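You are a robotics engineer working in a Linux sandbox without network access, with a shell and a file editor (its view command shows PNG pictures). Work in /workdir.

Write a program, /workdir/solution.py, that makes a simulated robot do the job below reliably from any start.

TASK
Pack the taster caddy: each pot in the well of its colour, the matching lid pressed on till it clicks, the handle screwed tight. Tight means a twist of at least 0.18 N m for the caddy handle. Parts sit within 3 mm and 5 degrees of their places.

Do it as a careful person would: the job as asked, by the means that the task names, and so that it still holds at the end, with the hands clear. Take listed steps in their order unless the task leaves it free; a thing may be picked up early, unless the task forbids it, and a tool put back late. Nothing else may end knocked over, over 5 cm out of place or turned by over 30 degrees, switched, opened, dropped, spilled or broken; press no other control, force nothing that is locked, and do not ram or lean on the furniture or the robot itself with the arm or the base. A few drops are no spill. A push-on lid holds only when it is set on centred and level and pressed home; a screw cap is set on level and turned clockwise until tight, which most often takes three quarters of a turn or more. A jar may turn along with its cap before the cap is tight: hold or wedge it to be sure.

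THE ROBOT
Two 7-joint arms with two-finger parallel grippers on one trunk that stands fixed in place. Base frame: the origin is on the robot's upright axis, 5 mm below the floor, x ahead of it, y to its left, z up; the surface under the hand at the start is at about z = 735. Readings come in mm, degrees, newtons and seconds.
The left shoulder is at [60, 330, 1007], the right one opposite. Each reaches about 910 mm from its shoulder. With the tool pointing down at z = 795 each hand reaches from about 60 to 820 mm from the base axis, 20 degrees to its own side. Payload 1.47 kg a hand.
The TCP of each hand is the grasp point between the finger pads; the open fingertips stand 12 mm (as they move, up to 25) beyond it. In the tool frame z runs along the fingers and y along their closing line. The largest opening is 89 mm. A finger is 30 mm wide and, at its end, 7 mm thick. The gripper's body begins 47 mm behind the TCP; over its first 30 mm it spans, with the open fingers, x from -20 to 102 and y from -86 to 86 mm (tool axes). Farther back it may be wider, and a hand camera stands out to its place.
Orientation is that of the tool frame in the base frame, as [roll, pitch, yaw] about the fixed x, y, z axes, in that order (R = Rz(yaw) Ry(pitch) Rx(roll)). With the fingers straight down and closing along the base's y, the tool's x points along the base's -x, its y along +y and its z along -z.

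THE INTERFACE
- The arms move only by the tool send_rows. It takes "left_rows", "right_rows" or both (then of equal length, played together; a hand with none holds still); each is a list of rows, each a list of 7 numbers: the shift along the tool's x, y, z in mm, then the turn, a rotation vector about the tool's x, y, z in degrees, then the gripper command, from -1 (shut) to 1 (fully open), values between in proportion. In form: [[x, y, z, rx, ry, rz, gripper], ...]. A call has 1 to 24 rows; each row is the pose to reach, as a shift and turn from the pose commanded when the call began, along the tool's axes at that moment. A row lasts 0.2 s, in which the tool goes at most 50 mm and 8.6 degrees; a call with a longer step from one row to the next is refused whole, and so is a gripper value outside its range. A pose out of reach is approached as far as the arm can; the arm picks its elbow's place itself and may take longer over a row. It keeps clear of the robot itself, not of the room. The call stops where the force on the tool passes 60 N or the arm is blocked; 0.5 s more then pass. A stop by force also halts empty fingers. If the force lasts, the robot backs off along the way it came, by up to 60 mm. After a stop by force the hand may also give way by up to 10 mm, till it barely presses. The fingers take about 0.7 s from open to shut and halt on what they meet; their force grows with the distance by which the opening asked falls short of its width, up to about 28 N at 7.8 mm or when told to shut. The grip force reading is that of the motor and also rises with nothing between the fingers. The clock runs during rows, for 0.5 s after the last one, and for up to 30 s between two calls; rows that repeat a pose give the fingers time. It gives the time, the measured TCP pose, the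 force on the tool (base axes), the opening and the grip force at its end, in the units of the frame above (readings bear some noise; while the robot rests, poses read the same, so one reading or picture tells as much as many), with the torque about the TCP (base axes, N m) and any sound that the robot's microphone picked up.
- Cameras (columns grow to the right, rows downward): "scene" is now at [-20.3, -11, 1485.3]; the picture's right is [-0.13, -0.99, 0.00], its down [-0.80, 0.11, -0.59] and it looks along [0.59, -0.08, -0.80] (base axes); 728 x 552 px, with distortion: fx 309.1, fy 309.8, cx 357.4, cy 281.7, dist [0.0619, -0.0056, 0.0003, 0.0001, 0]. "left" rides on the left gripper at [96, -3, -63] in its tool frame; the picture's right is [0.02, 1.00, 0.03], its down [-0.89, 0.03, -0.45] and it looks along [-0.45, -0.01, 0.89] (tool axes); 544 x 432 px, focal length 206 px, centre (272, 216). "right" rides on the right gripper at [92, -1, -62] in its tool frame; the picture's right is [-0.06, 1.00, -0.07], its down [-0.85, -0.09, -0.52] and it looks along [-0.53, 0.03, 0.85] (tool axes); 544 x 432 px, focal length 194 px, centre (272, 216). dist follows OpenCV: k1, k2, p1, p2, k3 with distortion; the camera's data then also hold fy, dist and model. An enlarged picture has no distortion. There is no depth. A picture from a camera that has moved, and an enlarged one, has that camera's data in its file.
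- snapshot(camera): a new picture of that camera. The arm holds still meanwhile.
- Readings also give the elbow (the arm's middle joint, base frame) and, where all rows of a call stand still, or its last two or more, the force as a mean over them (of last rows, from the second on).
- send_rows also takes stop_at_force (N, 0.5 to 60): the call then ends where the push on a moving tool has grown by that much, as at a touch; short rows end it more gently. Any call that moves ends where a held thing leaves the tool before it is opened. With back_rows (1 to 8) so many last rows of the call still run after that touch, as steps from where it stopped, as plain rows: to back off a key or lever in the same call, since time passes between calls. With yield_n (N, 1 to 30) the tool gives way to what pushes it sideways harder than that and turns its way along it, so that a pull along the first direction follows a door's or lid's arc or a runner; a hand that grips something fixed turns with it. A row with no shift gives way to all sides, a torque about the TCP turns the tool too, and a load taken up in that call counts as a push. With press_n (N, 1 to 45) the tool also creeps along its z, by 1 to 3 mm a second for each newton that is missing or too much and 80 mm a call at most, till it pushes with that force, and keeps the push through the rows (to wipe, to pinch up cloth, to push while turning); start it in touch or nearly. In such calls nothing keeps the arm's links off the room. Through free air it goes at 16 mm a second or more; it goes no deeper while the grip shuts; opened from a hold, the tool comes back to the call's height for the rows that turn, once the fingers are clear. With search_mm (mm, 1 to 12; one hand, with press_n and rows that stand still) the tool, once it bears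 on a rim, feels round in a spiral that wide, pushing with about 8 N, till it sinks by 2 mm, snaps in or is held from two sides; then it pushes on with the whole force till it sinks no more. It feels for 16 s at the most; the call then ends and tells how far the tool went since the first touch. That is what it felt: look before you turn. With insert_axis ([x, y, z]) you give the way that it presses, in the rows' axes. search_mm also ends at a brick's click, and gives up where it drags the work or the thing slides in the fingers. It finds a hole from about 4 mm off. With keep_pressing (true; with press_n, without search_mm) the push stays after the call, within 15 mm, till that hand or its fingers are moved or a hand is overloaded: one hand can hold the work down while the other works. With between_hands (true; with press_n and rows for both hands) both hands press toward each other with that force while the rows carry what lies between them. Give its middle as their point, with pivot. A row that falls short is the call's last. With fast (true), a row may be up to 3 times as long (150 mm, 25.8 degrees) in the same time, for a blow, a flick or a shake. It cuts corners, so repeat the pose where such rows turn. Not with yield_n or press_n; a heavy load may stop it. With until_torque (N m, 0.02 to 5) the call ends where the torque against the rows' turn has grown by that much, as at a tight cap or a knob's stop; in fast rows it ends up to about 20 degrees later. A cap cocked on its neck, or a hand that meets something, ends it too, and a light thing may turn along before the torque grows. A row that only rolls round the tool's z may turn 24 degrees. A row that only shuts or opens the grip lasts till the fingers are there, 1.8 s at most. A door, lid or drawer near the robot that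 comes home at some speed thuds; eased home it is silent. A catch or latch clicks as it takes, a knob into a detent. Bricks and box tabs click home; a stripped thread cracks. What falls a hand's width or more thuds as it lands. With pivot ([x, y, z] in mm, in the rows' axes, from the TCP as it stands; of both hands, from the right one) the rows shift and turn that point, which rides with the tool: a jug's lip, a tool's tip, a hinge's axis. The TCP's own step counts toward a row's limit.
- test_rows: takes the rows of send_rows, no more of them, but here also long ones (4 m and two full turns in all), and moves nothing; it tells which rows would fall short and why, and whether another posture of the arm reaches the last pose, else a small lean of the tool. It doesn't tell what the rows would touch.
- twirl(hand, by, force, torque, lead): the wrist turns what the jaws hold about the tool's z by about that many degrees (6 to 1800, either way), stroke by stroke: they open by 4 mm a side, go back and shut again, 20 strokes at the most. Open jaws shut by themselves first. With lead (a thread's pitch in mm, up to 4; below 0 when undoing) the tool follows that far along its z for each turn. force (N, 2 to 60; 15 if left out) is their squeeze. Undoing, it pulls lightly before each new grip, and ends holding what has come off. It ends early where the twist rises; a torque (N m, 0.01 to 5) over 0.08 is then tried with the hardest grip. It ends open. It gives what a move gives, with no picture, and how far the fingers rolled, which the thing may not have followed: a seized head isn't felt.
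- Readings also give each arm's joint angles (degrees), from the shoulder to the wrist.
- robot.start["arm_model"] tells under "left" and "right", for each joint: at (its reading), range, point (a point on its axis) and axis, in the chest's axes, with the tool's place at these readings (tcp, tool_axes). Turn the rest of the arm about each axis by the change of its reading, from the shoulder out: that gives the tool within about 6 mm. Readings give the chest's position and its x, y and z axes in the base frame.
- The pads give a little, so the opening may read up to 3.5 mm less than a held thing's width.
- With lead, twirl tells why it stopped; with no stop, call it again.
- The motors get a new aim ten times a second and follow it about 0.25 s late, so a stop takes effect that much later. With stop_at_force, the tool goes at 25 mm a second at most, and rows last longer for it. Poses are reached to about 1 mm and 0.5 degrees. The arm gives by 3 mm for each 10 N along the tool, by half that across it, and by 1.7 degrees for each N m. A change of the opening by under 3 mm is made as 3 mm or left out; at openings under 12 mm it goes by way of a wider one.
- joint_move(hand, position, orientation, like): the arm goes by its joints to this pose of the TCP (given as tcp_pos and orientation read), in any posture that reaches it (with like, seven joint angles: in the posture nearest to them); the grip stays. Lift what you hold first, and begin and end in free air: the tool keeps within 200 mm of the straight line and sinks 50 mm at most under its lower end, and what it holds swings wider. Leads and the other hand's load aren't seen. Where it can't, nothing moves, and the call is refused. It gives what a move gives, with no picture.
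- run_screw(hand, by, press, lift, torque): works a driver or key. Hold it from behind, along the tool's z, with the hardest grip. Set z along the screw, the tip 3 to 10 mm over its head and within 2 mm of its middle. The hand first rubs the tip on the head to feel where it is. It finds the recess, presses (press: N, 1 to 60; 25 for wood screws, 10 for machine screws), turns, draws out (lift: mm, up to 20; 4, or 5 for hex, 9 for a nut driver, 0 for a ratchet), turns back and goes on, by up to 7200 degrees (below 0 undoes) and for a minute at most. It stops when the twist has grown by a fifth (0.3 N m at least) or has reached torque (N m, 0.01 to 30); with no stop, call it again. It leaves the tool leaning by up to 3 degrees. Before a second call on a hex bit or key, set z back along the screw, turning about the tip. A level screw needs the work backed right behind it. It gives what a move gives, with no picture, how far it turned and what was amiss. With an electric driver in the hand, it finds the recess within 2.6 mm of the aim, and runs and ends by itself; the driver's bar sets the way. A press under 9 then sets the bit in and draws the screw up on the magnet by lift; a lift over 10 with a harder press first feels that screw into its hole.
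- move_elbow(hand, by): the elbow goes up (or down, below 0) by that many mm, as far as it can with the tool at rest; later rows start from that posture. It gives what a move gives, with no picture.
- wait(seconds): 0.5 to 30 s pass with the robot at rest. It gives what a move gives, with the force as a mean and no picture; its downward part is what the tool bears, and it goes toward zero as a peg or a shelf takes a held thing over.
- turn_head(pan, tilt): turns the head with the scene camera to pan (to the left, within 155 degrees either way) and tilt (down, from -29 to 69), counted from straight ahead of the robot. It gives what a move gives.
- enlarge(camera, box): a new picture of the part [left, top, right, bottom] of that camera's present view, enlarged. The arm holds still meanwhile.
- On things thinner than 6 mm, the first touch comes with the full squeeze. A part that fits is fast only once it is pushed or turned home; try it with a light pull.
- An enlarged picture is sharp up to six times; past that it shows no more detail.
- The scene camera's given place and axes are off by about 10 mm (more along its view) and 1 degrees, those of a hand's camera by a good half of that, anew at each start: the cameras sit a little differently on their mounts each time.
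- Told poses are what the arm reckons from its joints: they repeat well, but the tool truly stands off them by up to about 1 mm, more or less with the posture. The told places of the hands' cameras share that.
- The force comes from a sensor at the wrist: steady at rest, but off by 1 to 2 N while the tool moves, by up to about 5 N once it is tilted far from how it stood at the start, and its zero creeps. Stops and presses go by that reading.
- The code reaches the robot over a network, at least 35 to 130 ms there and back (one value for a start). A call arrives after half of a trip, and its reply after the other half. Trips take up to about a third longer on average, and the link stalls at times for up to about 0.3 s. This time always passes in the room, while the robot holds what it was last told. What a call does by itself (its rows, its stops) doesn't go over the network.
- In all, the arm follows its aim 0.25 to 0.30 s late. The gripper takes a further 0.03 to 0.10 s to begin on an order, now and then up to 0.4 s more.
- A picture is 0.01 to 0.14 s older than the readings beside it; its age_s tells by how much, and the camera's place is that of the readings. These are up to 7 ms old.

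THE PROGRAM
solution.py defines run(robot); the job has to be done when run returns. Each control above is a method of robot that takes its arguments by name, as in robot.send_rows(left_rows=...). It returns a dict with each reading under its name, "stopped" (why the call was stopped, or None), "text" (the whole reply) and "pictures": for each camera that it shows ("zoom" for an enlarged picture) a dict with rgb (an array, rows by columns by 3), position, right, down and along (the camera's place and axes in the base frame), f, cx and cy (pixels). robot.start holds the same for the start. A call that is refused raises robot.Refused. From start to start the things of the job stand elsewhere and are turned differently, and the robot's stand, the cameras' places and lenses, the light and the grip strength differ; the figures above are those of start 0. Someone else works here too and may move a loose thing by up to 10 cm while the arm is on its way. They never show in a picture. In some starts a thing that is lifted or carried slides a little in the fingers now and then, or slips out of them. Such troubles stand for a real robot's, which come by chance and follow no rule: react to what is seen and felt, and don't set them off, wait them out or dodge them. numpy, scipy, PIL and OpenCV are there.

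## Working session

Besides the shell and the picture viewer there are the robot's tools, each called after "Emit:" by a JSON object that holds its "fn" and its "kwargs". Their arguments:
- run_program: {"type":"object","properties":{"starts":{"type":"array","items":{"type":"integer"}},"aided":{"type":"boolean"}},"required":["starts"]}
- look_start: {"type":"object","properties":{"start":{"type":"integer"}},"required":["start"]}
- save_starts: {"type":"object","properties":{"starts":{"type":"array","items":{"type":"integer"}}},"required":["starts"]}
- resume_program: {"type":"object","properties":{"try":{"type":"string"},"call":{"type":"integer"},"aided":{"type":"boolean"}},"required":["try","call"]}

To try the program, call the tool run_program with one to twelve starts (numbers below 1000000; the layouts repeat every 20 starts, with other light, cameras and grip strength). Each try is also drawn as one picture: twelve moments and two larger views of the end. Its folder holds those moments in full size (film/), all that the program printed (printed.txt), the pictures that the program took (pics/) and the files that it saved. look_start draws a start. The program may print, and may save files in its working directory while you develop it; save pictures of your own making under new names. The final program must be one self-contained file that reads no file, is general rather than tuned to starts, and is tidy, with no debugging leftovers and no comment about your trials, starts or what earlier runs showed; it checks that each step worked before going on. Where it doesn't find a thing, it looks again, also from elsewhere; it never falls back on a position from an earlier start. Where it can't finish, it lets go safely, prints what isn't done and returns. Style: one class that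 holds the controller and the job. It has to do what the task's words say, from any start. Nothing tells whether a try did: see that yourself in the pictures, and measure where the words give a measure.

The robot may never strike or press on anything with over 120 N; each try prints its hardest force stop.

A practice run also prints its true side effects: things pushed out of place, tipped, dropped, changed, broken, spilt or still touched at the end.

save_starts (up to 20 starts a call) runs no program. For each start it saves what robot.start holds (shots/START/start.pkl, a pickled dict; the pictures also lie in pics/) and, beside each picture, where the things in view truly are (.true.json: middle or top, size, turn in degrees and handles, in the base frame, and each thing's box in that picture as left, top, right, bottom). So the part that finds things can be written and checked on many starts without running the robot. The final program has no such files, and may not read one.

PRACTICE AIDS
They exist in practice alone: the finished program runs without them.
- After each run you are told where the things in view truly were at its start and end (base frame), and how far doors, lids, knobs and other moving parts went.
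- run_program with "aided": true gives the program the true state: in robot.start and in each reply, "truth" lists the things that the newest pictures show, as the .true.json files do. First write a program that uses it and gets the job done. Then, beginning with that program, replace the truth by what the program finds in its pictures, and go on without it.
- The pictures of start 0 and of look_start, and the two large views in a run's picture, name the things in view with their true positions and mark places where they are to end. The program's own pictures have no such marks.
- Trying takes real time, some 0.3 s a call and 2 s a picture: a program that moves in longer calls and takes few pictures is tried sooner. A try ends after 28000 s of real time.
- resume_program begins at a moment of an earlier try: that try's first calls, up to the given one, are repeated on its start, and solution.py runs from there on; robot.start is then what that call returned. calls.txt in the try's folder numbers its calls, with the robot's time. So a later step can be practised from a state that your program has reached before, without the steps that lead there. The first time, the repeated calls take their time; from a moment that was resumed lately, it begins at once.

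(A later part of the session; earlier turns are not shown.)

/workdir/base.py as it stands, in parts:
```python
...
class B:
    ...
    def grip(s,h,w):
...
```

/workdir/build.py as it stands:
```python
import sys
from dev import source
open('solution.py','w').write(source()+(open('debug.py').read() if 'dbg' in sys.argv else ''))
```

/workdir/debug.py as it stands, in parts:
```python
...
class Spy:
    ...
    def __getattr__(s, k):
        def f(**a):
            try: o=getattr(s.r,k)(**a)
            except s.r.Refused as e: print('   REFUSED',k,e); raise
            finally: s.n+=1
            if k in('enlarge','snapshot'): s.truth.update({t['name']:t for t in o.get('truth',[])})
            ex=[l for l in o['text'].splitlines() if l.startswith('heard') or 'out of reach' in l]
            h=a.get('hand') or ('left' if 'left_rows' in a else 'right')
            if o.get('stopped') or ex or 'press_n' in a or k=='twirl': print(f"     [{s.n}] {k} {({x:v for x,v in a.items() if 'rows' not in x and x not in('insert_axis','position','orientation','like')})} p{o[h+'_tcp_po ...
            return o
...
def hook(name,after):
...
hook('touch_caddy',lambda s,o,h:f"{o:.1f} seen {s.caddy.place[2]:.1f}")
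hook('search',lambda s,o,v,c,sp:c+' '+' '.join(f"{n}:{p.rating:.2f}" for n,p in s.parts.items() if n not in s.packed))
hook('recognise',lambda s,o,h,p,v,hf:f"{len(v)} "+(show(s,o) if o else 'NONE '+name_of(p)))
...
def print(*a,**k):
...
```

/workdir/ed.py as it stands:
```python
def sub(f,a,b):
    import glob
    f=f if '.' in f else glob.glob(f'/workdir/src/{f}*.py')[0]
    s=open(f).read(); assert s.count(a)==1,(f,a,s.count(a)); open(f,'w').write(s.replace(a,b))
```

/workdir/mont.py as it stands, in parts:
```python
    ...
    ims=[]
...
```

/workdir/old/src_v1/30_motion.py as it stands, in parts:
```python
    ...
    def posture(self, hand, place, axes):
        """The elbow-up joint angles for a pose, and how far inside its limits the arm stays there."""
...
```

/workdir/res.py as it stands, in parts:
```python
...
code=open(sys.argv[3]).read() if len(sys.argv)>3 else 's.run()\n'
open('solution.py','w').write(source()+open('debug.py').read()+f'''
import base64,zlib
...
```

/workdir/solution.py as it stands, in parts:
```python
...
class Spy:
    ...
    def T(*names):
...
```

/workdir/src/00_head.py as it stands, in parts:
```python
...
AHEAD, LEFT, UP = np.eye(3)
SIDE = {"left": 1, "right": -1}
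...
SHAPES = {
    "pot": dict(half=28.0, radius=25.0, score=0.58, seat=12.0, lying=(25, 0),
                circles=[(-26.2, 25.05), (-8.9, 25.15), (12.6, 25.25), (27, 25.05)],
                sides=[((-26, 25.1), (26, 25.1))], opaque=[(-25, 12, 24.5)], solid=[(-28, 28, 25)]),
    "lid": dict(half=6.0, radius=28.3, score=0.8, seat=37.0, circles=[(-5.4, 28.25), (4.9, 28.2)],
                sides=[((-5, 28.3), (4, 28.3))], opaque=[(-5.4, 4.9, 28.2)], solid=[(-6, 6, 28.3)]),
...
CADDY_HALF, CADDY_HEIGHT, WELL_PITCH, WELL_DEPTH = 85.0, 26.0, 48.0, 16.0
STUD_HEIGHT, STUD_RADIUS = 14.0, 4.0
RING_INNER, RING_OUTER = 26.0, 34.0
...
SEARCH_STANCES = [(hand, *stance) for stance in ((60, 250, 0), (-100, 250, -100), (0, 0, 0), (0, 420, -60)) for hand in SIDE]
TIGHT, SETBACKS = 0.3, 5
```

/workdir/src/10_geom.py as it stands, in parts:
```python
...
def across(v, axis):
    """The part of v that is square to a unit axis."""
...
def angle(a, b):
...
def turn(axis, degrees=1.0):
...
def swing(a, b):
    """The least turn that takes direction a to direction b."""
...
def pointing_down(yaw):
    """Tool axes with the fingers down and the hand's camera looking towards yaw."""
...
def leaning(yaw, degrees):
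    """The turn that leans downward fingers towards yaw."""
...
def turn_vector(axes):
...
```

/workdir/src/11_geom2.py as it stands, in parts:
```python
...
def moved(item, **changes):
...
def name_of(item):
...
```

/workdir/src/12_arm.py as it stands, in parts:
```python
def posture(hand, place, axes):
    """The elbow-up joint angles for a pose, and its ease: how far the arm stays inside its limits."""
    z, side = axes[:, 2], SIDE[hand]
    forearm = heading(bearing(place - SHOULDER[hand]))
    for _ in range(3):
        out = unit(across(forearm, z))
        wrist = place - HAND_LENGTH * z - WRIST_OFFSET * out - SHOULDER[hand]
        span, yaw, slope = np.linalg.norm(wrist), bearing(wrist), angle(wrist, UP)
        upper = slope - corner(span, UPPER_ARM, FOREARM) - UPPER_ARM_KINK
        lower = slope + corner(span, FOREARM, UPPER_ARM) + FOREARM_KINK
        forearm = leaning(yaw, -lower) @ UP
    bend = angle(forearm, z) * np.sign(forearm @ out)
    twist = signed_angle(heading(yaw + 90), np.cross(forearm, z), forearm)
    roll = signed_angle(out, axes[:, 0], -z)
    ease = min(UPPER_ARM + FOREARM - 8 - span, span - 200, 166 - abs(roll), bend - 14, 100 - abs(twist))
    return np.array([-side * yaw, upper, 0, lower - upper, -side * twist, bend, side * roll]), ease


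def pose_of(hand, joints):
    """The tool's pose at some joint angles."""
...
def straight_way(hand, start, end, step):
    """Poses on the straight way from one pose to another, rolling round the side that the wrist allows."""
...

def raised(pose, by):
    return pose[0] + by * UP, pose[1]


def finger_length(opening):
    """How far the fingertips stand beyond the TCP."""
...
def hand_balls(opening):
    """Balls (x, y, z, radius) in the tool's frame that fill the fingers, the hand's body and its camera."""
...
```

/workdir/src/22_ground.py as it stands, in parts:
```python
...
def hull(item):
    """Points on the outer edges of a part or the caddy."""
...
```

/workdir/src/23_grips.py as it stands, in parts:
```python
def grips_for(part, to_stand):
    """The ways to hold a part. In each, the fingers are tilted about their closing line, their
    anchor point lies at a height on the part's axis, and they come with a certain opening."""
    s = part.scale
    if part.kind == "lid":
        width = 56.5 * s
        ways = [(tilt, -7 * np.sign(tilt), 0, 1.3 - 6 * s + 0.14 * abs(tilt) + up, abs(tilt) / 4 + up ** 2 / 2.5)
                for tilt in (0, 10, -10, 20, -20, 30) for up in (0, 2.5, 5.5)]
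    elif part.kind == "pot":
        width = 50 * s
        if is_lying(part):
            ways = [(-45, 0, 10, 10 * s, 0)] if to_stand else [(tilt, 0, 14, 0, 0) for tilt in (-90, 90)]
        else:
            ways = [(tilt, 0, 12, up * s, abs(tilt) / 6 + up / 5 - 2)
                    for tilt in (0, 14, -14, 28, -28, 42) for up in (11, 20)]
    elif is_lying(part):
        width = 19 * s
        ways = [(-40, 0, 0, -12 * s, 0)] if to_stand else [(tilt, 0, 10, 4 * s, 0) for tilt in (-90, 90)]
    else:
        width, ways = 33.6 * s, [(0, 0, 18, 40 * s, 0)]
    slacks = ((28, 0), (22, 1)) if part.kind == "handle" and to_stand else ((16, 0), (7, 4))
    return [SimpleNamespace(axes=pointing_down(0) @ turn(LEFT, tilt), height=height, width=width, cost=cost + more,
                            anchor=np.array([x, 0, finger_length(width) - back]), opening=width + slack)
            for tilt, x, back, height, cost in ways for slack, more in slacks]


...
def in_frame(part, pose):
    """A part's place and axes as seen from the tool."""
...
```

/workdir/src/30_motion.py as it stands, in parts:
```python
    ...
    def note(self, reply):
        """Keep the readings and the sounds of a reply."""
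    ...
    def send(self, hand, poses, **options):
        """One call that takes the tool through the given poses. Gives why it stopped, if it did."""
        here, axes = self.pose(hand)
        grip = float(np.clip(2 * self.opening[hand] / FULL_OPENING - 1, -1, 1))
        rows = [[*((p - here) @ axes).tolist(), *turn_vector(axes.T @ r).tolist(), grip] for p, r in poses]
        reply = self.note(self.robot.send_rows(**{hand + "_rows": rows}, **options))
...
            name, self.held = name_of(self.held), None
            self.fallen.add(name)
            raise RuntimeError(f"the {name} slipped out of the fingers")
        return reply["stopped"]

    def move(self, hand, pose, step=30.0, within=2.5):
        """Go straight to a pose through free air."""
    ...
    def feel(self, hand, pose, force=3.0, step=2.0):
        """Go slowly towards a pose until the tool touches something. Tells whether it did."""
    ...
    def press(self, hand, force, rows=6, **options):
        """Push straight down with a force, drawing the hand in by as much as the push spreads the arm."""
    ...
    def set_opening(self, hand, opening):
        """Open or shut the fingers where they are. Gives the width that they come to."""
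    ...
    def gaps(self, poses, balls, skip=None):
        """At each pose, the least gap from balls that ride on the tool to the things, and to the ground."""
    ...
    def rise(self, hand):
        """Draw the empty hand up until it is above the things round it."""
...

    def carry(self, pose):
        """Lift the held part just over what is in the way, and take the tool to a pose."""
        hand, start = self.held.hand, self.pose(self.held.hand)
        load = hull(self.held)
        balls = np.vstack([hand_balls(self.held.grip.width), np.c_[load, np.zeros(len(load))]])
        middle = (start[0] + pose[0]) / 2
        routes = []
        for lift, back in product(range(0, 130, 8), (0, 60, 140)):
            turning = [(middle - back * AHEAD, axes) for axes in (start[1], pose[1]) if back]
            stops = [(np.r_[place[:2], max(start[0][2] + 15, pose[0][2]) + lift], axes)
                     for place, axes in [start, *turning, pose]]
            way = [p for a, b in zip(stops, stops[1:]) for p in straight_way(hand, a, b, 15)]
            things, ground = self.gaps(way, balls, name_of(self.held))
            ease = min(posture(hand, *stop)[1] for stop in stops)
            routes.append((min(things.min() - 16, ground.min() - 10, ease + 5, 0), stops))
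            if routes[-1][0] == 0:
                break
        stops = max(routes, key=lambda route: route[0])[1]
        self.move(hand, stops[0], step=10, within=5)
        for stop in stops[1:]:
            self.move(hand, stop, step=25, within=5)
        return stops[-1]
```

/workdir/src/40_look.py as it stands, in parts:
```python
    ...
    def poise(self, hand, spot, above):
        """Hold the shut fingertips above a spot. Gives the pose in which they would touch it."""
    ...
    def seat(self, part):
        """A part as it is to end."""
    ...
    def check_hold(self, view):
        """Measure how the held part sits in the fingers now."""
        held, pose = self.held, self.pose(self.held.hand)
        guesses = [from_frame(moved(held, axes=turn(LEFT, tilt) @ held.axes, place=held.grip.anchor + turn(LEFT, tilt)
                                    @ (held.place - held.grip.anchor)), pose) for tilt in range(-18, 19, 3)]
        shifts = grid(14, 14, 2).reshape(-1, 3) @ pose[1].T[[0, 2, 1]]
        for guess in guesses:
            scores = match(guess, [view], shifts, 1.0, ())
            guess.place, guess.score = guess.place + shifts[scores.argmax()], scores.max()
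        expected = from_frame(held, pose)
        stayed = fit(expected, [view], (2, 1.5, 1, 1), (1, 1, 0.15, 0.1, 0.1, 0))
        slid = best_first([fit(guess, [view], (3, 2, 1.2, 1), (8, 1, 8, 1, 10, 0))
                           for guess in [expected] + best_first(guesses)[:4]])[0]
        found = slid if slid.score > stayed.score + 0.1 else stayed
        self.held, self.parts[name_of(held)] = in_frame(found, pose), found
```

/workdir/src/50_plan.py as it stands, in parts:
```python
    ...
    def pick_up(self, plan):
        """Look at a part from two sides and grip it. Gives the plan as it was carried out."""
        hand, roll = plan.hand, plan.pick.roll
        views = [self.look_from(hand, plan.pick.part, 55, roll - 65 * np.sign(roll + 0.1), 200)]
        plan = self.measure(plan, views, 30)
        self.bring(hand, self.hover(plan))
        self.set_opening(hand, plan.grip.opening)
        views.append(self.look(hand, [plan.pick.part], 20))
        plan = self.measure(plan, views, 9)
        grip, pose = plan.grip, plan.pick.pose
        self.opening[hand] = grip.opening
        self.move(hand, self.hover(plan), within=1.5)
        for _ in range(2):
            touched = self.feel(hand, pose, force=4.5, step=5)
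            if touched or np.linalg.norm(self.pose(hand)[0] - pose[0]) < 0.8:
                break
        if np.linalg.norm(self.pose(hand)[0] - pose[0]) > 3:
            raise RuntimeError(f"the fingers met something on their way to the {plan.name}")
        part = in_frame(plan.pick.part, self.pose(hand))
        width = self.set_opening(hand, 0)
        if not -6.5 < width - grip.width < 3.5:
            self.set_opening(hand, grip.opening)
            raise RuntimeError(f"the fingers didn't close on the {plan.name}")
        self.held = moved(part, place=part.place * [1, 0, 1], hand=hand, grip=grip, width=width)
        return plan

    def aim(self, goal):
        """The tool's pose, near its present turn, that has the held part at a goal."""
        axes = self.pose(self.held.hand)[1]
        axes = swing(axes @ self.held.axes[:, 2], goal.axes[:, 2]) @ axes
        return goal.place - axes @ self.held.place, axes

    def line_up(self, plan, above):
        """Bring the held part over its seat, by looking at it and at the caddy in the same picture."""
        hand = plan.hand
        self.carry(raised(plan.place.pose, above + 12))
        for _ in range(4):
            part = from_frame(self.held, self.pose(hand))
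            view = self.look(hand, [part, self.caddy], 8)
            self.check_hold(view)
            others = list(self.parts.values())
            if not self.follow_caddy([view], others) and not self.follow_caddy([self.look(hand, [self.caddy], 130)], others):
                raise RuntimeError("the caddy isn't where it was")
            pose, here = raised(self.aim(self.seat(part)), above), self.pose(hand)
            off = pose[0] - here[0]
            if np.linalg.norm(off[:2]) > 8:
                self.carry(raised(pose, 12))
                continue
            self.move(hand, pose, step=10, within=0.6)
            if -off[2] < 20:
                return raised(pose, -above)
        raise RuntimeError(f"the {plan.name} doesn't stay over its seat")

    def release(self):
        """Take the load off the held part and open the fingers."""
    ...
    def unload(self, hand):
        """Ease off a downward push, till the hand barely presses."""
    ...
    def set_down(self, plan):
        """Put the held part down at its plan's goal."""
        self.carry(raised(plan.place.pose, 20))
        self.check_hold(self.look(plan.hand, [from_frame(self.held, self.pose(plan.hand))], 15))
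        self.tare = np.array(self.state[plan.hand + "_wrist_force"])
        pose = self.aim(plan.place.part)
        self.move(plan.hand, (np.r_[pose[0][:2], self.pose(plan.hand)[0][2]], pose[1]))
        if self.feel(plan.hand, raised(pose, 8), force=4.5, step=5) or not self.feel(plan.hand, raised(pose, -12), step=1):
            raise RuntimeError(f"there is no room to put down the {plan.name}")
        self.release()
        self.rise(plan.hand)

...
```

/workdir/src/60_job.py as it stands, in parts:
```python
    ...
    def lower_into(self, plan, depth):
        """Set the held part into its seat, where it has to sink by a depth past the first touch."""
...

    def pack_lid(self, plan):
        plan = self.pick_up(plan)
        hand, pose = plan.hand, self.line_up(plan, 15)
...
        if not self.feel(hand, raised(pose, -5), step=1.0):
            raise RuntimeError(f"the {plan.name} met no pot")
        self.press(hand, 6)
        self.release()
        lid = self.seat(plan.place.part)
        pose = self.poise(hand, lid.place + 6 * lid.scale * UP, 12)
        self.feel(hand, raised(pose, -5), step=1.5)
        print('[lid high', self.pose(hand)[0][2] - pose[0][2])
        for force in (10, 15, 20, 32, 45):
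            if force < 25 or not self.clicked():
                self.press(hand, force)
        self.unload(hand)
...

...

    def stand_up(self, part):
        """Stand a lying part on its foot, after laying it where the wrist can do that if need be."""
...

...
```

```bash
cd /workdir
python3 - <<'E'
from ed import sub
import re
# gentle grip
sub('23','''    return [SimpleNamespace(axes=pointing_down(0) @ turn(LEFT, tilt), height=height, width=width, cost=cost + more,
                            anchor=np.array([x, 0, finger_length(width) - back]), opening=width + slack)
''','''    return [SimpleNamespace(axes=pointing_down(0) @ turn(LEFT, tilt), height=height, width=width, cost=cost + more,
                            anchor=np.array([x, 0, finger_length(width) - back]), opening=width + slack,
                            shut=width - POT_SQUEEZE if part.kind == "pot" else 0)
''')
sub('00','STUD_HEIGHT, STUD_RADIUS','POT_SQUEEZE = 2.6  # A pot may be thin-walled, and would crack in the full grip.\nSTUD_HEIGHT, STUD_RADIUS')
sub('50','''        width = self.set_opening(hand, 0)
        if not -6.5 < width - grip.width < 3.5:
''','''        if abs(self.set_opening(hand, grip.shut) - grip.width) > 4:
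''')
sub('50','hand=hand, grip=grip, width=width)','hand=hand, grip=grip)')
sub('30','''        if self.held and reply[self.held.hand + "_width"] < self.held.width - 6:
            name, self.held = name_of(self.held), None
            self.fallen.add(name)
            raise RuntimeError(f"the {name} slipped out of the fingers")
        return reply["stopped"]
''','''        gone = "left the tool" in (reply["stopped"] or "")
        if self.held and (gone or reply[hand + "_width"] < self.held.grip.width - 6):
            self.lose_hold()
        return None if gone else reply["stopped"]

    def lose_hold(self):
        name, self.held = name_of(self.held), None
        self.fallen.add(name)
        raise RuntimeError(f"the {name} slipped out of the fingers")
''')
# carry
s=open('src/30_motion.py').read()
s=s[:s.index('    def carry(')]+'''    def carry(self, pose):
        """Lift the held part just over what is in the way, and take the tool to above a pose."""
        hand, start = self.held.hand, self.pose(self.held.hand)
        load = hull(self.held)
        balls = np.vstack([hand_balls(self.held.grip.width), np.c_[load, np.zeros(len(load))]])
        routes = []
        for lift, back in product(range(0, 130, 8), (0, None, 60, 140)):
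            ends = [(np.r_[place[:2], max(start[0][2] + 15, pose[0][2]) + lift], axes) for place, axes in (start, pose)]
            turning = [((ends[0][0] + ends[1][0]) / 2 - back * AHEAD, axes) for _, axes in ends if back]
            stops = [ends[0], *(joint_way(hand, *ends) if back is None else turning), ends[1]]
            way = ends[:1] + [p for a, b in zip(stops, stops[1:]) for p in straight_way(hand, a, b, 20)]
            things, ground = self.gaps(way, balls, name_of(self.held))
            eases = [posture(hand, *p)[1] for p in way]
            lack = min(things.min() - 16, ground.min() - 10, min(eases) + 5, min(eases) - min(eases[0], eases[-1], 9) + 3, 0)
            routes.append((lack, way))
            if lack == 0:
                break
        way = max(routes, key=lambda route: route[0])[1]
        self.move(hand, way[0], step=10, within=5)
        for k in range(1, len(way), 24):
            self.send(hand, way[k:k + 24])
        self.move(hand, way[-1], within=5)

'''
open('src/30_motion.py','w').write(s)
sub('12','def raised(','''def joint_way(hand, start, end):
    """A few poses between two others, on the way along which all joints turn evenly."""
    return [pose_of(hand, joints) for joints in np.linspace(posture(hand, *start)[0], posture(hand, *end)[0], 8)[1:-1]]


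def raised(''')
sub('50','''        """The tool's pose, near its present turn, that has the held part at a goal."""
        axes = self.pose(self.held.hand)[1]
        axes = swing(axes @ self.held.axes[:, 2], goal.axes[:, 2]) @ axes
        return goal.place - axes @ self.held.place, axes
''','''        """The tool's pose, near its present turn, that has the part at a goal, as it is held now."""
        held, axes = self.held, self.pose(self.held.hand)[1]
        stances = self.stances(held.hand, goal, moved(held.grip, axes=held.axes.T, anchor=held.place, height=0), 25)
        if not stances or stances[0].margin < -4:
            raise RuntimeError(f"the {name_of(held)} has slid too far in the fingers")
        return max(stances, key=lambda stance: stance.merit - np.linalg.norm(turn_vector(axes.T @ stance.pose[1])) / 8).pose
''')
sub('50','''            if np.linalg.norm(off[:2]) > 8:
''','''            if np.linalg.norm(off[:2]) > 8 or np.linalg.norm(turn_vector(here[1].T @ pose[1])) > 8:
''')
sub('50','''        self.move(plan.hand, (np.r_[pose[0][:2], self.pose(plan.hand)[0][2]], pose[1]))
''','''        self.move(plan.hand, raised(pose, max(self.pose(plan.hand)[0][2] - pose[0][2], 15)))
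''')
sub('40','''        self.held, self.parts[name_of(held)] = in_frame(found, pose), found
''','''        if held.kind == "pot" and self.state[held.hand + "_grasp_force"] < 5 and found.score < 0.3:
            self.lose_hold()
        self.held, self.parts[name_of(held)] = in_frame(found, pose), found
''')
s=open('src/60_job.py').read()
a=s.index('    def pack_lid('); b=s.index('    def stand_up(')
s=s[:a]+'''    def touch_top(self, hand, part):
        """Set the fingertips on a part in its seat. Gives by how much it stands too high."""
        seated = self.seat(part)
        pose = self.poise(hand, seated.place + SHAPES[part.kind]["half"] * part.scale * UP, 16)
        if not self.feel(hand, raised(pose, -5), step=1.5):
            raise RuntimeError(f"the {name_of(part)} isn't felt in its seat")
        return self.pose(hand)[0][2] - pose[0][2]

    def pack_lid(self, plan):
        """Set a lid on its pot, and press it on with the fingertips, no harder than it needs."""
        plan = self.pick_up(plan)
        hand, pose = plan.hand, self.line_up(plan, 15)
        self.sounds, self.tare = [], np.array(self.state[hand + "_wrist_force"])
        if not self.feel(hand, raised(pose, -7), step=1.0):
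            raise RuntimeError(f"the {plan.name} met no pot")
        self.press(hand, 7)
        self.release()
        self.fallen.add(plan.name)
        if self.touch_top(hand, plan.place.part) > 5:
            self.press(hand, 10)
        for force in range(13, 46, 8):
            self.press(hand, force)
            if self.clicked():
                break
        else:
            self.send(hand, [raised(self.pose(hand), -0.5 * k) for k in range(1, 6)])
        self.unload(hand)
        self.rise(hand)
        if not self.clicked():
            raise RuntimeError(f"the {plan.name} didn't click")

    def clicked(self):
        return any("snap" in sound or "click" in sound for sound in self.sounds)

    def pack_handle(self, plan):
        plan = self.pick_up(plan)
        hand = plan.hand
        self.lower_into(plan, 9.5 * self.caddy.scale)
        self.unload(hand)
        self.held, self.parts["handle"] = None, self.seat(plan.place.part)
        self.fallen.add("handle")
        for _ in range(5):
            if self.note(self.robot.twirl(hand=hand, by=720, force=25, lead=1.5, torque=0.12))["stopped"]:
                break
        self.opening[hand] = self.state[hand + "_width"]
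        twist = self.tighten(hand)
        self.unload(hand)
        self.set_opening(hand, plan.grip.opening)
        high = self.touch_top(hand, plan.place.part)
        self.rise(hand)
        if twist < TIGHT or high > 2.8:
            raise RuntimeError("the handle didn't come tight")

    def tighten(self, hand):
        """Turn the handle on by degrees, pressing down so that the caddy stays. Gives the twist reached."""
        idle = self.note(self.robot.wait(seconds=0.5))[hand + "_ft_torque"][2]
        self.set_opening(hand, 0)
        self.press(hand, 12)
        twists = [0]
        while twists[-1] < FIRM and len(twists) < 32:
            place, axes = self.pose(hand)
            place += 0.12 * across(self.state[hand + "_wrist_force"] - self.tare, UP)
            self.send(hand, [(place, axes @ turn(UP, 0.6 * k)) for k in (1, 2, 2)], press_n=12)
            twists.append(self.state[hand + "_ft_torque"][2] - idle)
        return max(twists)

'''+s[b:]
open('src/60_job.py','w').write(s)
sub('00','TIGHT, SETBACKS = 0.3, 5','TIGHT, FIRM, SETBACKS = 0.22, 0.32, 5')
sub('debug.py',"hook('search'","hook('touch_top',lambda s,o,h,p:f\"{name_of(p)} {o:.1f}\")\nhook('tighten',lambda s,o,h:f\"{o:.2f}\")\nhook('search'")
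sub('debug.py',"if o.get('stopped') or ex or 'press_n' in a or k=='twirl'","if o.get('stopped') or ex or 'press_n' in a or k=='twirl'") if 0 else None
E
grep -n "move(hand, way\[-1\]" src/*.py; python3 - <<'E'
from dev import *
for h in SIDE:
  for p,t,y in (((570,-230,810),-40,30),((600,100,800),0,100),((450,200,800),45,200),((700,0,800),30,0)):
    pose=np.array(p,float),pointing_down(y)@turn(LEFT,t); q,e=posture(h,*pose); b=pose_of(h,q)
    print(h,round(e),np.linalg.norm(b[0]-pose[0]).round(1),np.linalg.norm(turn_vector(b[1].T@pose[1])).round(1),end=' | ')
E
```

```text
src/30_motion.py:166:        self.move(hand, way[-1], within=5)
left -24 15.9 0.2 | left 33 0.0 0.0 | left -6 12.6 9.5 | left -125 116.6 0.1 | right -36 55.6 42.9 | right 25 0.0 0.0 | right 7 23.4 17.7 | right -125 116.6 0.1 | 
```

```bash
cd /workdir && python3 - <<'E'
from ed import sub
sub('12','    for _ in range(3):\n','    for _ in range(10):\n')
sub('12','''        forearm = leaning(yaw, -lower) @ UP
''','''        forearm = leaning(yaw, -lower) @ UP
        unsettled = angle(out, across(forearm, z))
        if unsettled < 0.5:
            break
''')
sub('12','bend - 14, 100 - abs(twist))','bend - 14, 100 - abs(twist),\n               90 - 30 * unsettled)')
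from dev import *
rng=np.random.default_rng(0); E=[]
for _ in range(3000):
    pose=rng.uniform((350,-400,760),(800,400,900)),pointing_down(rng.uniform(0,360))@turn(LEFT,rng.uniform(0,52)); q,e=posture('left',*pose); b=pose_of('left',q)
    if e>0: E.append((np.linalg.norm(b[0]-pose[0]),np.linalg.norm(turn_vector(b[1].T@pose[1]))))
print(len(E),np.percentile(E,[50,99,100],axis=0))
E
python3 build.py dbg
```

```text
1456 [[0.31 0.23]
 [0.66 0.5 ]
 [3.4  2.57]]
```

Emit:
{"fn": "run_program", "kwargs": {"starts": [1,7,14,19,16,6], "aided": true}}

```text
start 1: the program ran to its end; ended at 761 s after 421 calls; force stops 0; side effects: none; picture: runs/019_start1/film.png
truly, at the start (base frame, mm): taster caddy middle [629.0, 45.0, 760.0], turned -78.0 degrees; red cracker pot middle [541.0, 281.0, 776.0], turned -60.0 degrees; green cracker pot middle [665.0, 253.0, 776.0], turned 13.0 degrees; orange cracker pot middle [618.0, -144.0, 776.0], turned -67.0 degrees; cream cracker pot middle [539.0, -214.0, 776.0], turned -16.0 degrees; red pot lid middle [745.0, -222.0, 754.0], turned 58.0 degrees; green pot lid middle [685.0, 431.0, 752.0], turned 49.0 degrees; orange pot lid middle [524.0, 172.0, 754.0], turned -153.0 degrees; cream pot lid middle [731.0, 274.0, 754.0], turned -79.0 degrees; caddy handle middle [769.0, -116.0, 761.0], turned 44.0 degrees; caddy parts board middle [645.0, -202.0, 744.0], turned 86.0 degrees; caddy parts board middle [574.0, 298.0, 744.0], turned 110.0 degrees
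truly, at the end (base frame, mm): taster caddy middle [630.0, 44.0, 760.0], turned -78.0 degrees; red cracker pot middle [667.0, 101.0, 778.0], turned -79.0 degrees; green cracker pot middle [690.0, 6.0, 778.0], turned -111.0 degrees; orange cracker pot middle [572.0, 82.0, 778.0], turned -43.0 degrees; cream cracker pot middle [593.0, -14.0, 778.0], turned -3.0 degrees; red pot lid middle [667.0, 101.0, 803.0], turned 71.0 degrees; green pot lid middle [690.0, 6.0, 803.0], turned 12.0 degrees; orange pot lid middle [572.0, 82.0, 803.0], turned -165.0 degrees; cream pot lid middle [593.0, -14.0, 803.0], turned -98.0 degrees; caddy handle middle [768.0, -115.0, 761.0], turned 85.0 degrees; brown mailer right front ear middle [541.0, -650.0, 741.0], turned to -0.0 degrees (shut 90.0, open 0.0); brown mailer right inner wall middle [573.0, -752.0, 741.0], turned to 0.0 degrees (shut 90.0, open 0.0); brown mailer right wall top middle [591.0, -728.0, 741.0], turned to 0.0 degrees (shut 90.0, open 0.0)
truly, parts that move: brown mailer right front ear turns from 90 (shut) to 0 (open) degrees: -0 at the start, -0 to -0 on the way, -0 at the end; brown mailer right inner wall turns from 90 (shut) to 0 (open) degrees: 0 at the start, 0 to 0 on the way, 0 at the end; brown mailer right wall top turns from 90 (shut) to 0 (open) degrees: 0 at the start, 0 to 0 on the way, 0 at the end; brown mailer left front ear turns from 90 (shut) to 0 (open) degrees: -0 at the start, -0 to -0 on the way, -0 at the end; brown mailer left inner wall turns from 90 (shut) to 0 (open) degrees: 0 at the start, 0 to 0 on the way, 0 at the end; brown mailer left wall top turns from 90 (shut) to 0 (open) degrees: 0 at the start, 0 to 0 on the way, 0 at the end; brown mailer left outer wall turns from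 90 (shut) to 0 (open) degrees: 0 at the start, 0 to 0 on the way, 0 at the end; brown mailer front wall turns from 90 (shut) to 0 (open) degrees: 0 at the start, 0 to 0 on the way, 0 at the end
Looking again: the red pot slipped out of the fingers.
Looking again: the green pot slipped out of the fingers.
Looking again: the green pot isn't where it was seen.
Looking again: the green lid didn't click.
Looking again: the green lid can't be found.
Not done: green lid, handle.
cpu 196

start 7: the program ran to its end; ended at 791 s after 443 calls; force stops 0; side effects: none; picture: runs/019_start7/film.png
truly, at the start (base frame, mm): taster caddy middle [668.0, -205.0, 744.0], turned -19.0 degrees; red cracker pot middle [678.0, -14.0, 760.0], turned 65.0 degrees; green cracker pot middle [644.0, -459.0, 760.0], turned -45.0 degrees; orange cracker pot middle [799.0, 39.0, 760.0], turned 103.0 degrees; cream cracker pot middle [513.0, -526.0, 760.0], turned 100.0 degrees; red pot lid middle [498.0, -416.0, 737.0], turned -154.0 degrees; green pot lid middle [456.0, -287.0, 729.0], turned 43.0 degrees; orange pot lid middle [590.0, 86.0, 737.0], turned -112.0 degrees; cream pot lid middle [426.0, -437.0, 737.0], turned 175.0 degrees; caddy handle middle [551.0, -338.0, 744.0], turned 138.0 degrees; caddy parts board middle [548.0, -445.0, 727.0], turned -91.0 degrees; brown mailer left lid wing middle [463.0, -640.0, 724.0], turned to 0.0 degrees (shut 90.0, open 0.0); caddy parts board middle [662.0, 74.0, 727.0], turned -85.0 degrees; brown mailer left back ear middle [391.0, -696.0, 724.0], turned to 0.0 degrees (shut 90.0, open 0.0); brown mailer left inner wall middle [287.0, -718.0, 724.0], turned to 0.0 degrees (shut 90.0, open 0.0); brown mailer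 left wall top middle [309.0, -738.0, 724.0], turned to 0.0 degrees (shut 90.0, open 0.0)
truly, at the end (base frame, mm): taster caddy middle [668.0, -203.0, 744.0], turned -21.0 degrees; red cracker pot middle [638.0, -138.0, 763.0], turned 50.0 degrees; green cracker pot middle [733.0, -174.0, 763.0], turned -24.0 degrees; orange cracker pot middle [601.0, -233.0, 763.0], turned 78.0 degrees; cream cracker pot middle [697.0, -269.0, 763.0], turned 124.0 degrees; red pot lid middle [638.0, -138.0, 790.0], turned -131.0 degrees; green pot lid middle [733.0, -174.0, 790.0], turned 53.0 degrees; orange pot lid middle [601.0, -233.0, 790.0], turned -125.0 degrees; cream pot lid middle [697.0, -269.0, 790.0], turned -161.0 degrees; caddy handle middle [668.0, -203.0, 807.0], turned -76.0 degrees; brown mailer left inner wall middle [287.0, -718.0, 724.0], turned to 0.0 degrees (shut 90.0, open 0.0); brown mailer left wall top middle [309.0, -738.0, 724.0], turned to 0.0 degrees (shut 90.0, open 0.0); brown mailer left outer wall middle [331.0, -758.0, 724.0], turned to 0.0 degrees (shut 90.0, open 0.0); brown mailer left front ear middle [274.0, -824.0, 724.0], turned to -0.0 degrees (shut 90.0, open 0.0); brown mailer left back ear middle [391.0, -696.0, 724.0], turned to 0.0 degrees (shut 90.0, open 0.0); brown mailer left lid wing middle [463.0, -640.0, 724.0], turned to 0.0 degrees (shut 90.0, open 0.0)
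truly, parts that move: brown mailer left lid wing turns from 90 (shut) to 0 (open) degrees: 0 at the start, 0 to 0 on the way, 0 at the end; brown mailer left back ear turns from 90 (shut) to 0 (open) degrees: 0 at the start, 0 to 0 on the way, 0 at the end; brown mailer left inner wall turns from 90 (shut) to 0 (open) degrees: 0 at the start, 0 to 0 on the way, 0 at the end; brown mailer left wall top turns from 90 (shut) to 0 (open) degrees: 0 at the start, 0 to 0 on the way, 0 at the end; brown mailer left outer wall turns from 90 (shut) to 0 (open) degrees: 0 at the start, 0 to 0 on the way, 0 at the end; brown mailer left front ear turns from 90 (shut) to 0 (open) degrees: -0 at the start, -0 to -0 on the way, -0 at the end; brown mailer tuck flap turns from 90 (shut) to 0 (open) degrees: -0 at the start, -0 to -0 on the way, -0 at the end; brown mailer lid turns from 90 (shut) to 0 (open) degrees: -0 at the start, -0 to -0 on the way, -0 at the end
Looking again: the orange lid slipped out of the fingers.
The caddy is packed.
cpu 82

start 14: the program ran to its end; ended at 639 s after 397 calls; force stops 0; side effects: none; picture: runs/019_start14/film.png
truly, at the start (base frame, mm): taster caddy middle [698.0, -51.0, 743.0], turned 67.0 degrees; red cracker pot middle [555.0, -338.0, 759.0], turned -177.0 degrees; green cracker pot middle [710.0, 281.0, 759.0], turned -102.0 degrees; orange cracker pot middle [723.0, 132.0, 759.0], turned -85.0 degrees; cream cracker pot middle [517.0, -147.0, 759.0], turned -81.0 degrees; red pot lid middle [529.0, 161.0, 735.0], turned 111.0 degrees; green pot lid middle [598.0, 138.0, 735.0], turned -96.0 degrees; orange pot lid middle [709.0, -310.0, 735.0], turned -112.0 degrees; cream pot lid middle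 [632.0, -372.0, 735.0], turned 116.0 degrees; caddy handle middle [577.0, -211.0, 746.0], turned -152.0 degrees; caddy parts board middle [644.0, 210.0, 725.0], turned -108.0 degrees; caddy parts board middle [582.0, -271.0, 725.0], turned -118.0 degrees
truly, at the end (base frame, mm): taster caddy middle [699.0, -51.0, 743.0], turned 67.0 degrees; red cracker pot middle [631.0, -79.0, 762.0], turned -154.0 degrees; green cracker pot middle [670.0, 18.0, 762.0], turned -119.0 degrees; orange cracker pot middle [726.0, -118.0, 762.0], turned -61.0 degrees; cream cracker pot middle [766.0, -23.0, 762.0], turned -117.0 degrees; red pot lid middle [631.0, -79.0, 789.0], turned 87.0 degrees; green pot lid middle [670.0, 18.0, 789.0], turned -105.0 degrees; orange pot lid middle [726.0, -118.0, 789.0], turned -100.0 degrees; cream pot lid middle [766.0, -23.0, 789.0], turned 56.0 degrees; caddy handle middle [600.0, 229.0, 786.0], turned -69.0 degrees; brown mailer front wall middle [289.0, -666.0, 723.0], turned to 0.0 degrees (shut 90.0, open 0.0); brown mailer right front ear middle [282.0, -788.0, 723.0], turned to -0.0 degrees (shut 90.0, open 0.0); brown mailer middle [376.0, -671.0, 723.0], turned -93.0 degrees; brown mailer left front ear middle [297.0, -544.0, 723.0], turned to -0.0 degrees (shut 90.0, open 0.0); brown mailer right outer wall middle [369.0, -796.0, 723.0], turned to 0.0 degrees (shut 90.0, open 0.0); brown mailer right wall top middle [367.0, -826.0, 723.0], turned to 0.0 degrees (shut 90.0, open 0.0)
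truly, parts that move: brown mailer front wall turns from 90 (shut) to 0 (open) degrees: 0 at the start, 0 to 0 on the way, 0 at the end; brown mailer right front ear turns from 90 (shut) to 0 (open) degrees: -0 at the start, -0 to -0 on the way, -0 at the end; brown mailer left front ear turns from 90 (shut) to 0 (open) degrees: -0 at the start, -0 to -0 on the way, -0 at the end; brown mailer right outer wall turns from 90 (shut) to 0 (open) degrees: 0 at the start, 0 to 0 on the way, 0 at the end; brown mailer right wall top turns from 90 (shut) to 0 (open) degrees: 0 at the start, 0 to 0 on the way, 0 at the end; brown mailer left inner wall turns from 90 (shut) to 0 (open) degrees: 0 at the start, 0 to 0 on the way, 0 at the end; brown mailer left back ear turns from 90 (shut) to 0 (open) degrees: 0 at the start, 0 to 0 on the way, 0 at the end; brown mailer left lid wing turns from 90 (shut) to 0 (open) degrees: 0 at the start, 0 to 0 on the way, 0 at the end
Looking again: the green pot slipped out of the fingers.
Looking again: the fingers didn't close on the cream lid.
Looking again: the handle slipped out of the fingers.
Looking again: the handle is out of reach.
Looking again: the handle is out of reach.
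Not done: handle.
cpu 138

start 19: the program ran to its end; ended at 582 s after 372 calls; force stops 0; side effects: none; picture: runs/019_start19/film.png
truly, at the start (base frame, mm): taster caddy middle [695.0, 27.0, 748.0], turned -83.0 degrees; red cracker pot middle [491.0, -149.0, 759.0], turned -7.0 degrees; green cracker pot middle [787.0, 333.0, 756.0], turned 8.0 degrees; orange cracker pot middle [804.0, -192.0, 760.0], turned -13.0 degrees; cream cracker pot middle [762.0, 186.0, 759.0], turned -108.0 degrees; red pot lid middle [480.0, 196.0, 741.0], turned 87.0 degrees; green pot lid middle [578.0, -140.0, 741.0], turned -125.0 degrees; orange pot lid middle [660.0, 313.0, 741.0], turned -31.0 degrees; cream pot lid middle [538.0, -293.0, 741.0], turned 163.0 degrees; caddy handle middle [730.0, -255.0, 751.0], turned -130.0 degrees; caddy parts board middle [601.0, 253.0, 731.0], turned -86.0 degrees; caddy parts board middle [652.0, -225.0, 731.0], turned -88.0 degrees
truly, at the end (base frame, mm): taster caddy middle [696.0, 27.0, 748.0], turned -83.0 degrees; red cracker pot middle [736.0, 81.0, 766.0], turned 5.0 degrees; green cracker pot middle [748.0, -15.0, 766.0], turned -15.0 degrees; orange cracker pot middle [641.0, 69.0, 766.0], turned 48.0 degrees; cream cracker pot middle [653.0, -27.0, 766.0], turned -108.0 degrees; red pot lid middle [736.0, 81.0, 791.0], turned -176.0 degrees; green pot lid middle [748.0, -15.0, 791.0], turned -149.0 degrees; orange pot lid middle [641.0, 69.0, 791.0], turned -55.0 degrees; cream pot lid middle [653.0, -27.0, 791.0], turned -174.0 degrees; caddy handle middle [556.0, 247.0, 788.0], turned -91.0 degrees; brown mailer left front ear middle [498.0, -640.0, 729.0], turned to -0.0 degrees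 (shut 90.0, open 0.0); brown mailer left inner wall middle [526.0, -537.0, 729.0], turned to 0.0 degrees (shut 90.0, open 0.0); brown mailer left wall top middle [545.0, -560.0, 729.0], turned to 0.0 degrees (shut 90.0, open 0.0); brown mailer front wall middle [575.0, -735.0, 729.0], turned to 0.0 degrees (shut 90.0, open 0.0); brown mailer left outer wall middle [564.0, -583.0, 729.0], turned to 0.0 degrees (shut 90.0, open 0.0)
truly, parts that move: brown mailer left front ear turns from 90 (shut) to 0 (open) degrees: -0 at the start, -0 to -0 on the way, -0 at the end; brown mailer left inner wall turns from 90 (shut) to 0 (open) degrees: 0 at the start, 0 to 0 on the way, 0 at the end; brown mailer left wall top turns from 90 (shut) to 0 (open) degrees: 0 at the start, 0 to 0 on the way, 0 at the end; brown mailer front wall turns from 90 (shut) to 0 (open) degrees: 0 at the start, 0 to 0 on the way, 0 at the end; brown mailer left outer wall turns from 90 (shut) to 0 (open) degrees: 0 at the start, 0 to 0 on the way, 0 at the end; brown mailer left lid wing turns from 90 (shut) to 0 (open) degrees: 0 at the start, 0 to 0 on the way, 0 at the end; brown mailer left back ear turns from 90 (shut) to 0 (open) degrees: 0 at the start, 0 to 0 on the way, 0 at the end; brown mailer tuck flap turns from 90 (shut) to 0 (open) degrees: -0 at the start, -0 to -0 on the way, -0 at the end
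Looking again: the handle is out of reach.
Looking again: the handle is out of reach.
Looking again: the handle is out of reach.
Looking again: the handle is out of reach.
Looking again: the handle is out of reach.
Not done: handle.
cpu 93

start 16: the program ran to its end; ended at 874 s after 486 calls; force stops 0; side effects: none; picture: runs/019_start16/film.png
truly, at the start (base frame, mm): taster caddy middle [596.0, -257.0, 760.0], turned -107.0 degrees; red cracker pot middle [656.0, -116.0, 776.0], turned 100.0 degrees; green cracker pot middle [750.0, 23.0, 776.0], turned -46.0 degrees; orange cracker pot middle [343.0, -481.0, 776.0], turned -173.0 degrees; cream cracker pot middle [542.0, -550.0, 776.0], turned -53.0 degrees; red pot lid middle [489.0, 75.0, 752.0], turned 120.0 degrees; green pot lid middle [460.0, -546.0, 752.0], turned -134.0 degrees; orange pot lid middle [759.0, -65.0, 749.0], turned 153.0 degrees; cream pot lid middle [435.0, -363.0, 752.0], turned 145.0 degrees; caddy handle middle [628.0, -428.0, 760.0], turned 112.0 degrees; caddy parts board middle [598.0, -8.0, 742.0], turned -117.0 degrees; caddy parts board middle [500.0, -470.0, 742.0], turned -116.0 degrees
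truly, at the end (base frame, mm): taster caddy middle [598.0, -260.0, 760.0], turned -108.0 degrees; red cracker pot middle [662.0, -227.0, 779.0], turned 87.0 degrees; green cracker pot middle [631.0, -324.0, 779.0], turned -107.0 degrees; orange cracker pot middle [563.0, -196.0, 779.0], turned -126.0 degrees; cream cracker pot middle [532.0, -293.0, 779.0], turned -30.0 degrees; red pot lid middle [662.0, -227.0, 806.0], turned 83.0 degrees; green pot lid middle [631.0, -324.0, 806.0], turned -111.0 degrees; orange pot lid middle [563.0, -196.0, 806.0], turned -160.0 degrees; cream pot lid middle [532.0, -293.0, 806.0], turned 156.0 degrees; caddy handle middle [598.0, -260.0, 824.0], turned -20.0 degrees; brown mailer front wall middle [361.0, -874.0, 740.0], turned to 0.0 degrees (shut 90.0, open 0.0); brown mailer right front ear middle [247.0, -918.0, 740.0], turned to -0.0 degrees (shut 90.0, open 0.0); brown mailer left front ear middle [476.0, -833.0, 740.0], turned to -0.0 degrees (shut 90.0, open 0.0); brown mailer middle [392.0, -957.0, 740.0], turned -160.0 degrees; brown mailer right outer wall middle [275.0, -1000.0, 740.0], turned to 0.0 degrees (shut 90.0, open 0.0); brown mailer right wall top middle [247.0, -1011.0, 740.0], turned to 0.0 degrees (shut 90.0, open 0.0)
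truly, parts that move: brown mailer front wall turns from 90 (shut) to 0 (open) degrees: 0 at the start, 0 to 0 on the way, 0 at the end; brown mailer right front ear turns from 90 (shut) to 0 (open) degrees: -0 at the start, -0 to -0 on the way, -0 at the end; brown mailer left front ear turns from 90 (shut) to 0 (open) degrees: -0 at the start, -0 to -0 on the way, -0 at the end; brown mailer left outer wall turns from 90 (shut) to 0 (open) degrees: 0 at the start, 0 to 0 on the way, 0 at the end; brown mailer left inner wall turns from 90 (shut) to 0 (open) degrees: 0 at the start, 0 to 0 on the way, 0 at the end; brown mailer left wall top turns from 90 (shut) to 0 (open) degrees: 0 at the start, 0 to 0 on the way, 0 at the end; brown mailer right outer wall turns from 90 (shut) to 0 (open) degrees: 0 at the start, 0 to 0 on the way, 0 at the end; brown mailer right wall top turns from 90 (shut) to 0 (open) degrees: 0 at the start, 0 to 0 on the way, 0 at the end
Looking again: the red pot isn't where it was seen.
Looking again: the handle isn't felt in its seat.
Looking again: the caddy isn't where it was.
Looking again: the caddy isn't where it was.
Looking again: the caddy isn't where it was.
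Not done: handle.
cpu 134

start 6: the program ran to its end; ended at 731 s after 398 calls; force stops 0; side effects: none; picture: runs/019_start6/film.png
truly, at the start (base frame, mm): taster caddy middle [586.0, -28.0, 749.0], turned -163.0 degrees; red cracker pot middle [710.0, -392.0, 757.0], turned -146.0 degrees; green cracker pot middle [590.0, -342.0, 765.0], turned -19.0 degrees; orange cracker pot middle [554.0, 257.0, 765.0], turned -103.0 degrees; cream cracker pot middle [739.0, 235.0, 765.0], turned -74.0 degrees; red pot lid middle [499.0, 135.0, 742.0], turned 169.0 degrees; green pot lid middle [490.0, -324.0, 742.0], turned -39.0 degrees; orange pot lid middle [751.0, 162.0, 742.0], turned 36.0 degrees; cream pot lid middle [482.0, -215.0, 742.0], turned -63.0 degrees; caddy handle middle [604.0, -182.0, 748.0], turned 143.0 degrees; brown mailer left lid wing middle [537.0, -513.0, 729.0], turned to 0.0 degrees (shut 90.0, open 0.0); caddy parts board middle [620.0, -263.0, 732.0], turned -83.0 degrees; caddy parts board middle [629.0, 210.0, 732.0], turned -89.0 degrees; brown mailer left back ear middle [475.0, -579.0, 729.0], turned to 0.0 degrees (shut 90.0, open 0.0); brown mailer tuck flap middle [670.0, -505.0, 729.0], turned to -0.0 degrees (shut 90.0, open 0.0); brown mailer lid middle [625.0, -573.0, 729.0], turned to -0.0 degrees (shut 90.0, open 0.0)
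truly, at the end (base frame, mm): taster caddy middle [587.0, -29.0, 749.0], turned -166.0 degrees; red cracker pot middle [647.0, -65.0, 767.0], turned -124.0 degrees; green cracker pot middle [551.0, -91.0, 767.0], turned 3.0 degrees; orange cracker pot middle [623.0, 31.0, 767.0], turned -130.0 degrees; cream cracker pot middle [526.0, 6.0, 767.0], turned -101.0 degrees; red pot lid middle [647.0, -65.0, 793.0], turned 143.0 degrees; green pot lid middle [551.0, -91.0, 793.0], turned -18.0 degrees; orange pot lid middle [623.0, 31.0, 793.0], turned 20.0 degrees; cream pot lid middle [526.0, 6.0, 793.0], turned -42.0 degrees; caddy handle middle [587.0, -29.0, 810.0], turned 91.0 degrees; brown mailer left front ear middle [379.0, -724.0, 729.0], turned to -0.0 degrees (shut 90.0, open 0.0); brown mailer left inner wall middle [375.0, -617.0, 729.0], turned to 0.0 degrees (shut 90.0, open 0.0); brown mailer left wall top middle [399.0, -633.0, 729.0], turned to 0.0 degrees (shut 90.0, open 0.0); brown mailer left outer wall middle [424.0, -650.0, 729.0], turned to 0.0 degrees (shut 90.0, open 0.0); brown mailer left back ear middle [475.0, -579.0, 729.0], turned to 0.0 degrees (shut 90.0, open 0.0); brown mailer front wall middle [480.0, -792.0, 729.0], turned to 0.0 degrees (shut 90.0, open 0.0)
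truly, parts that move: brown mailer left lid wing turns from 90 (shut) to 0 (open) degrees: 0 at the start, 0 to 0 on the way, 0 at the end; brown mailer left back ear turns from 90 (shut) to 0 (open) degrees: 0 at the start, 0 to 0 on the way, 0 at the end; brown mailer tuck flap turns from 90 (shut) to 0 (open) degrees: -0 at the start, -0 to -0 on the way, -0 at the end; brown mailer lid turns from 90 (shut) to 0 (open) degrees: -0 at the start, -0 to -0 on the way, -0 at the end; brown mailer left inner wall turns from 90 (shut) to 0 (open) degrees: 0 at the start, 0 to 0 on the way, 0 at the end; brown mailer left front ear turns from 90 (shut) to 0 (open) degrees: -0 at the start, -0 to -0 on the way, -0 at the end; brown mailer left wall top turns from 90 (shut) to 0 (open) degrees: 0 at the start, 0 to 0 on the way, 0 at the end; brown mailer left outer wall turns from 90 (shut) to 0 (open) degrees: 0 at the start, 0 to 0 on the way, 0 at the end
The caddy is packed.
cpu 62
```

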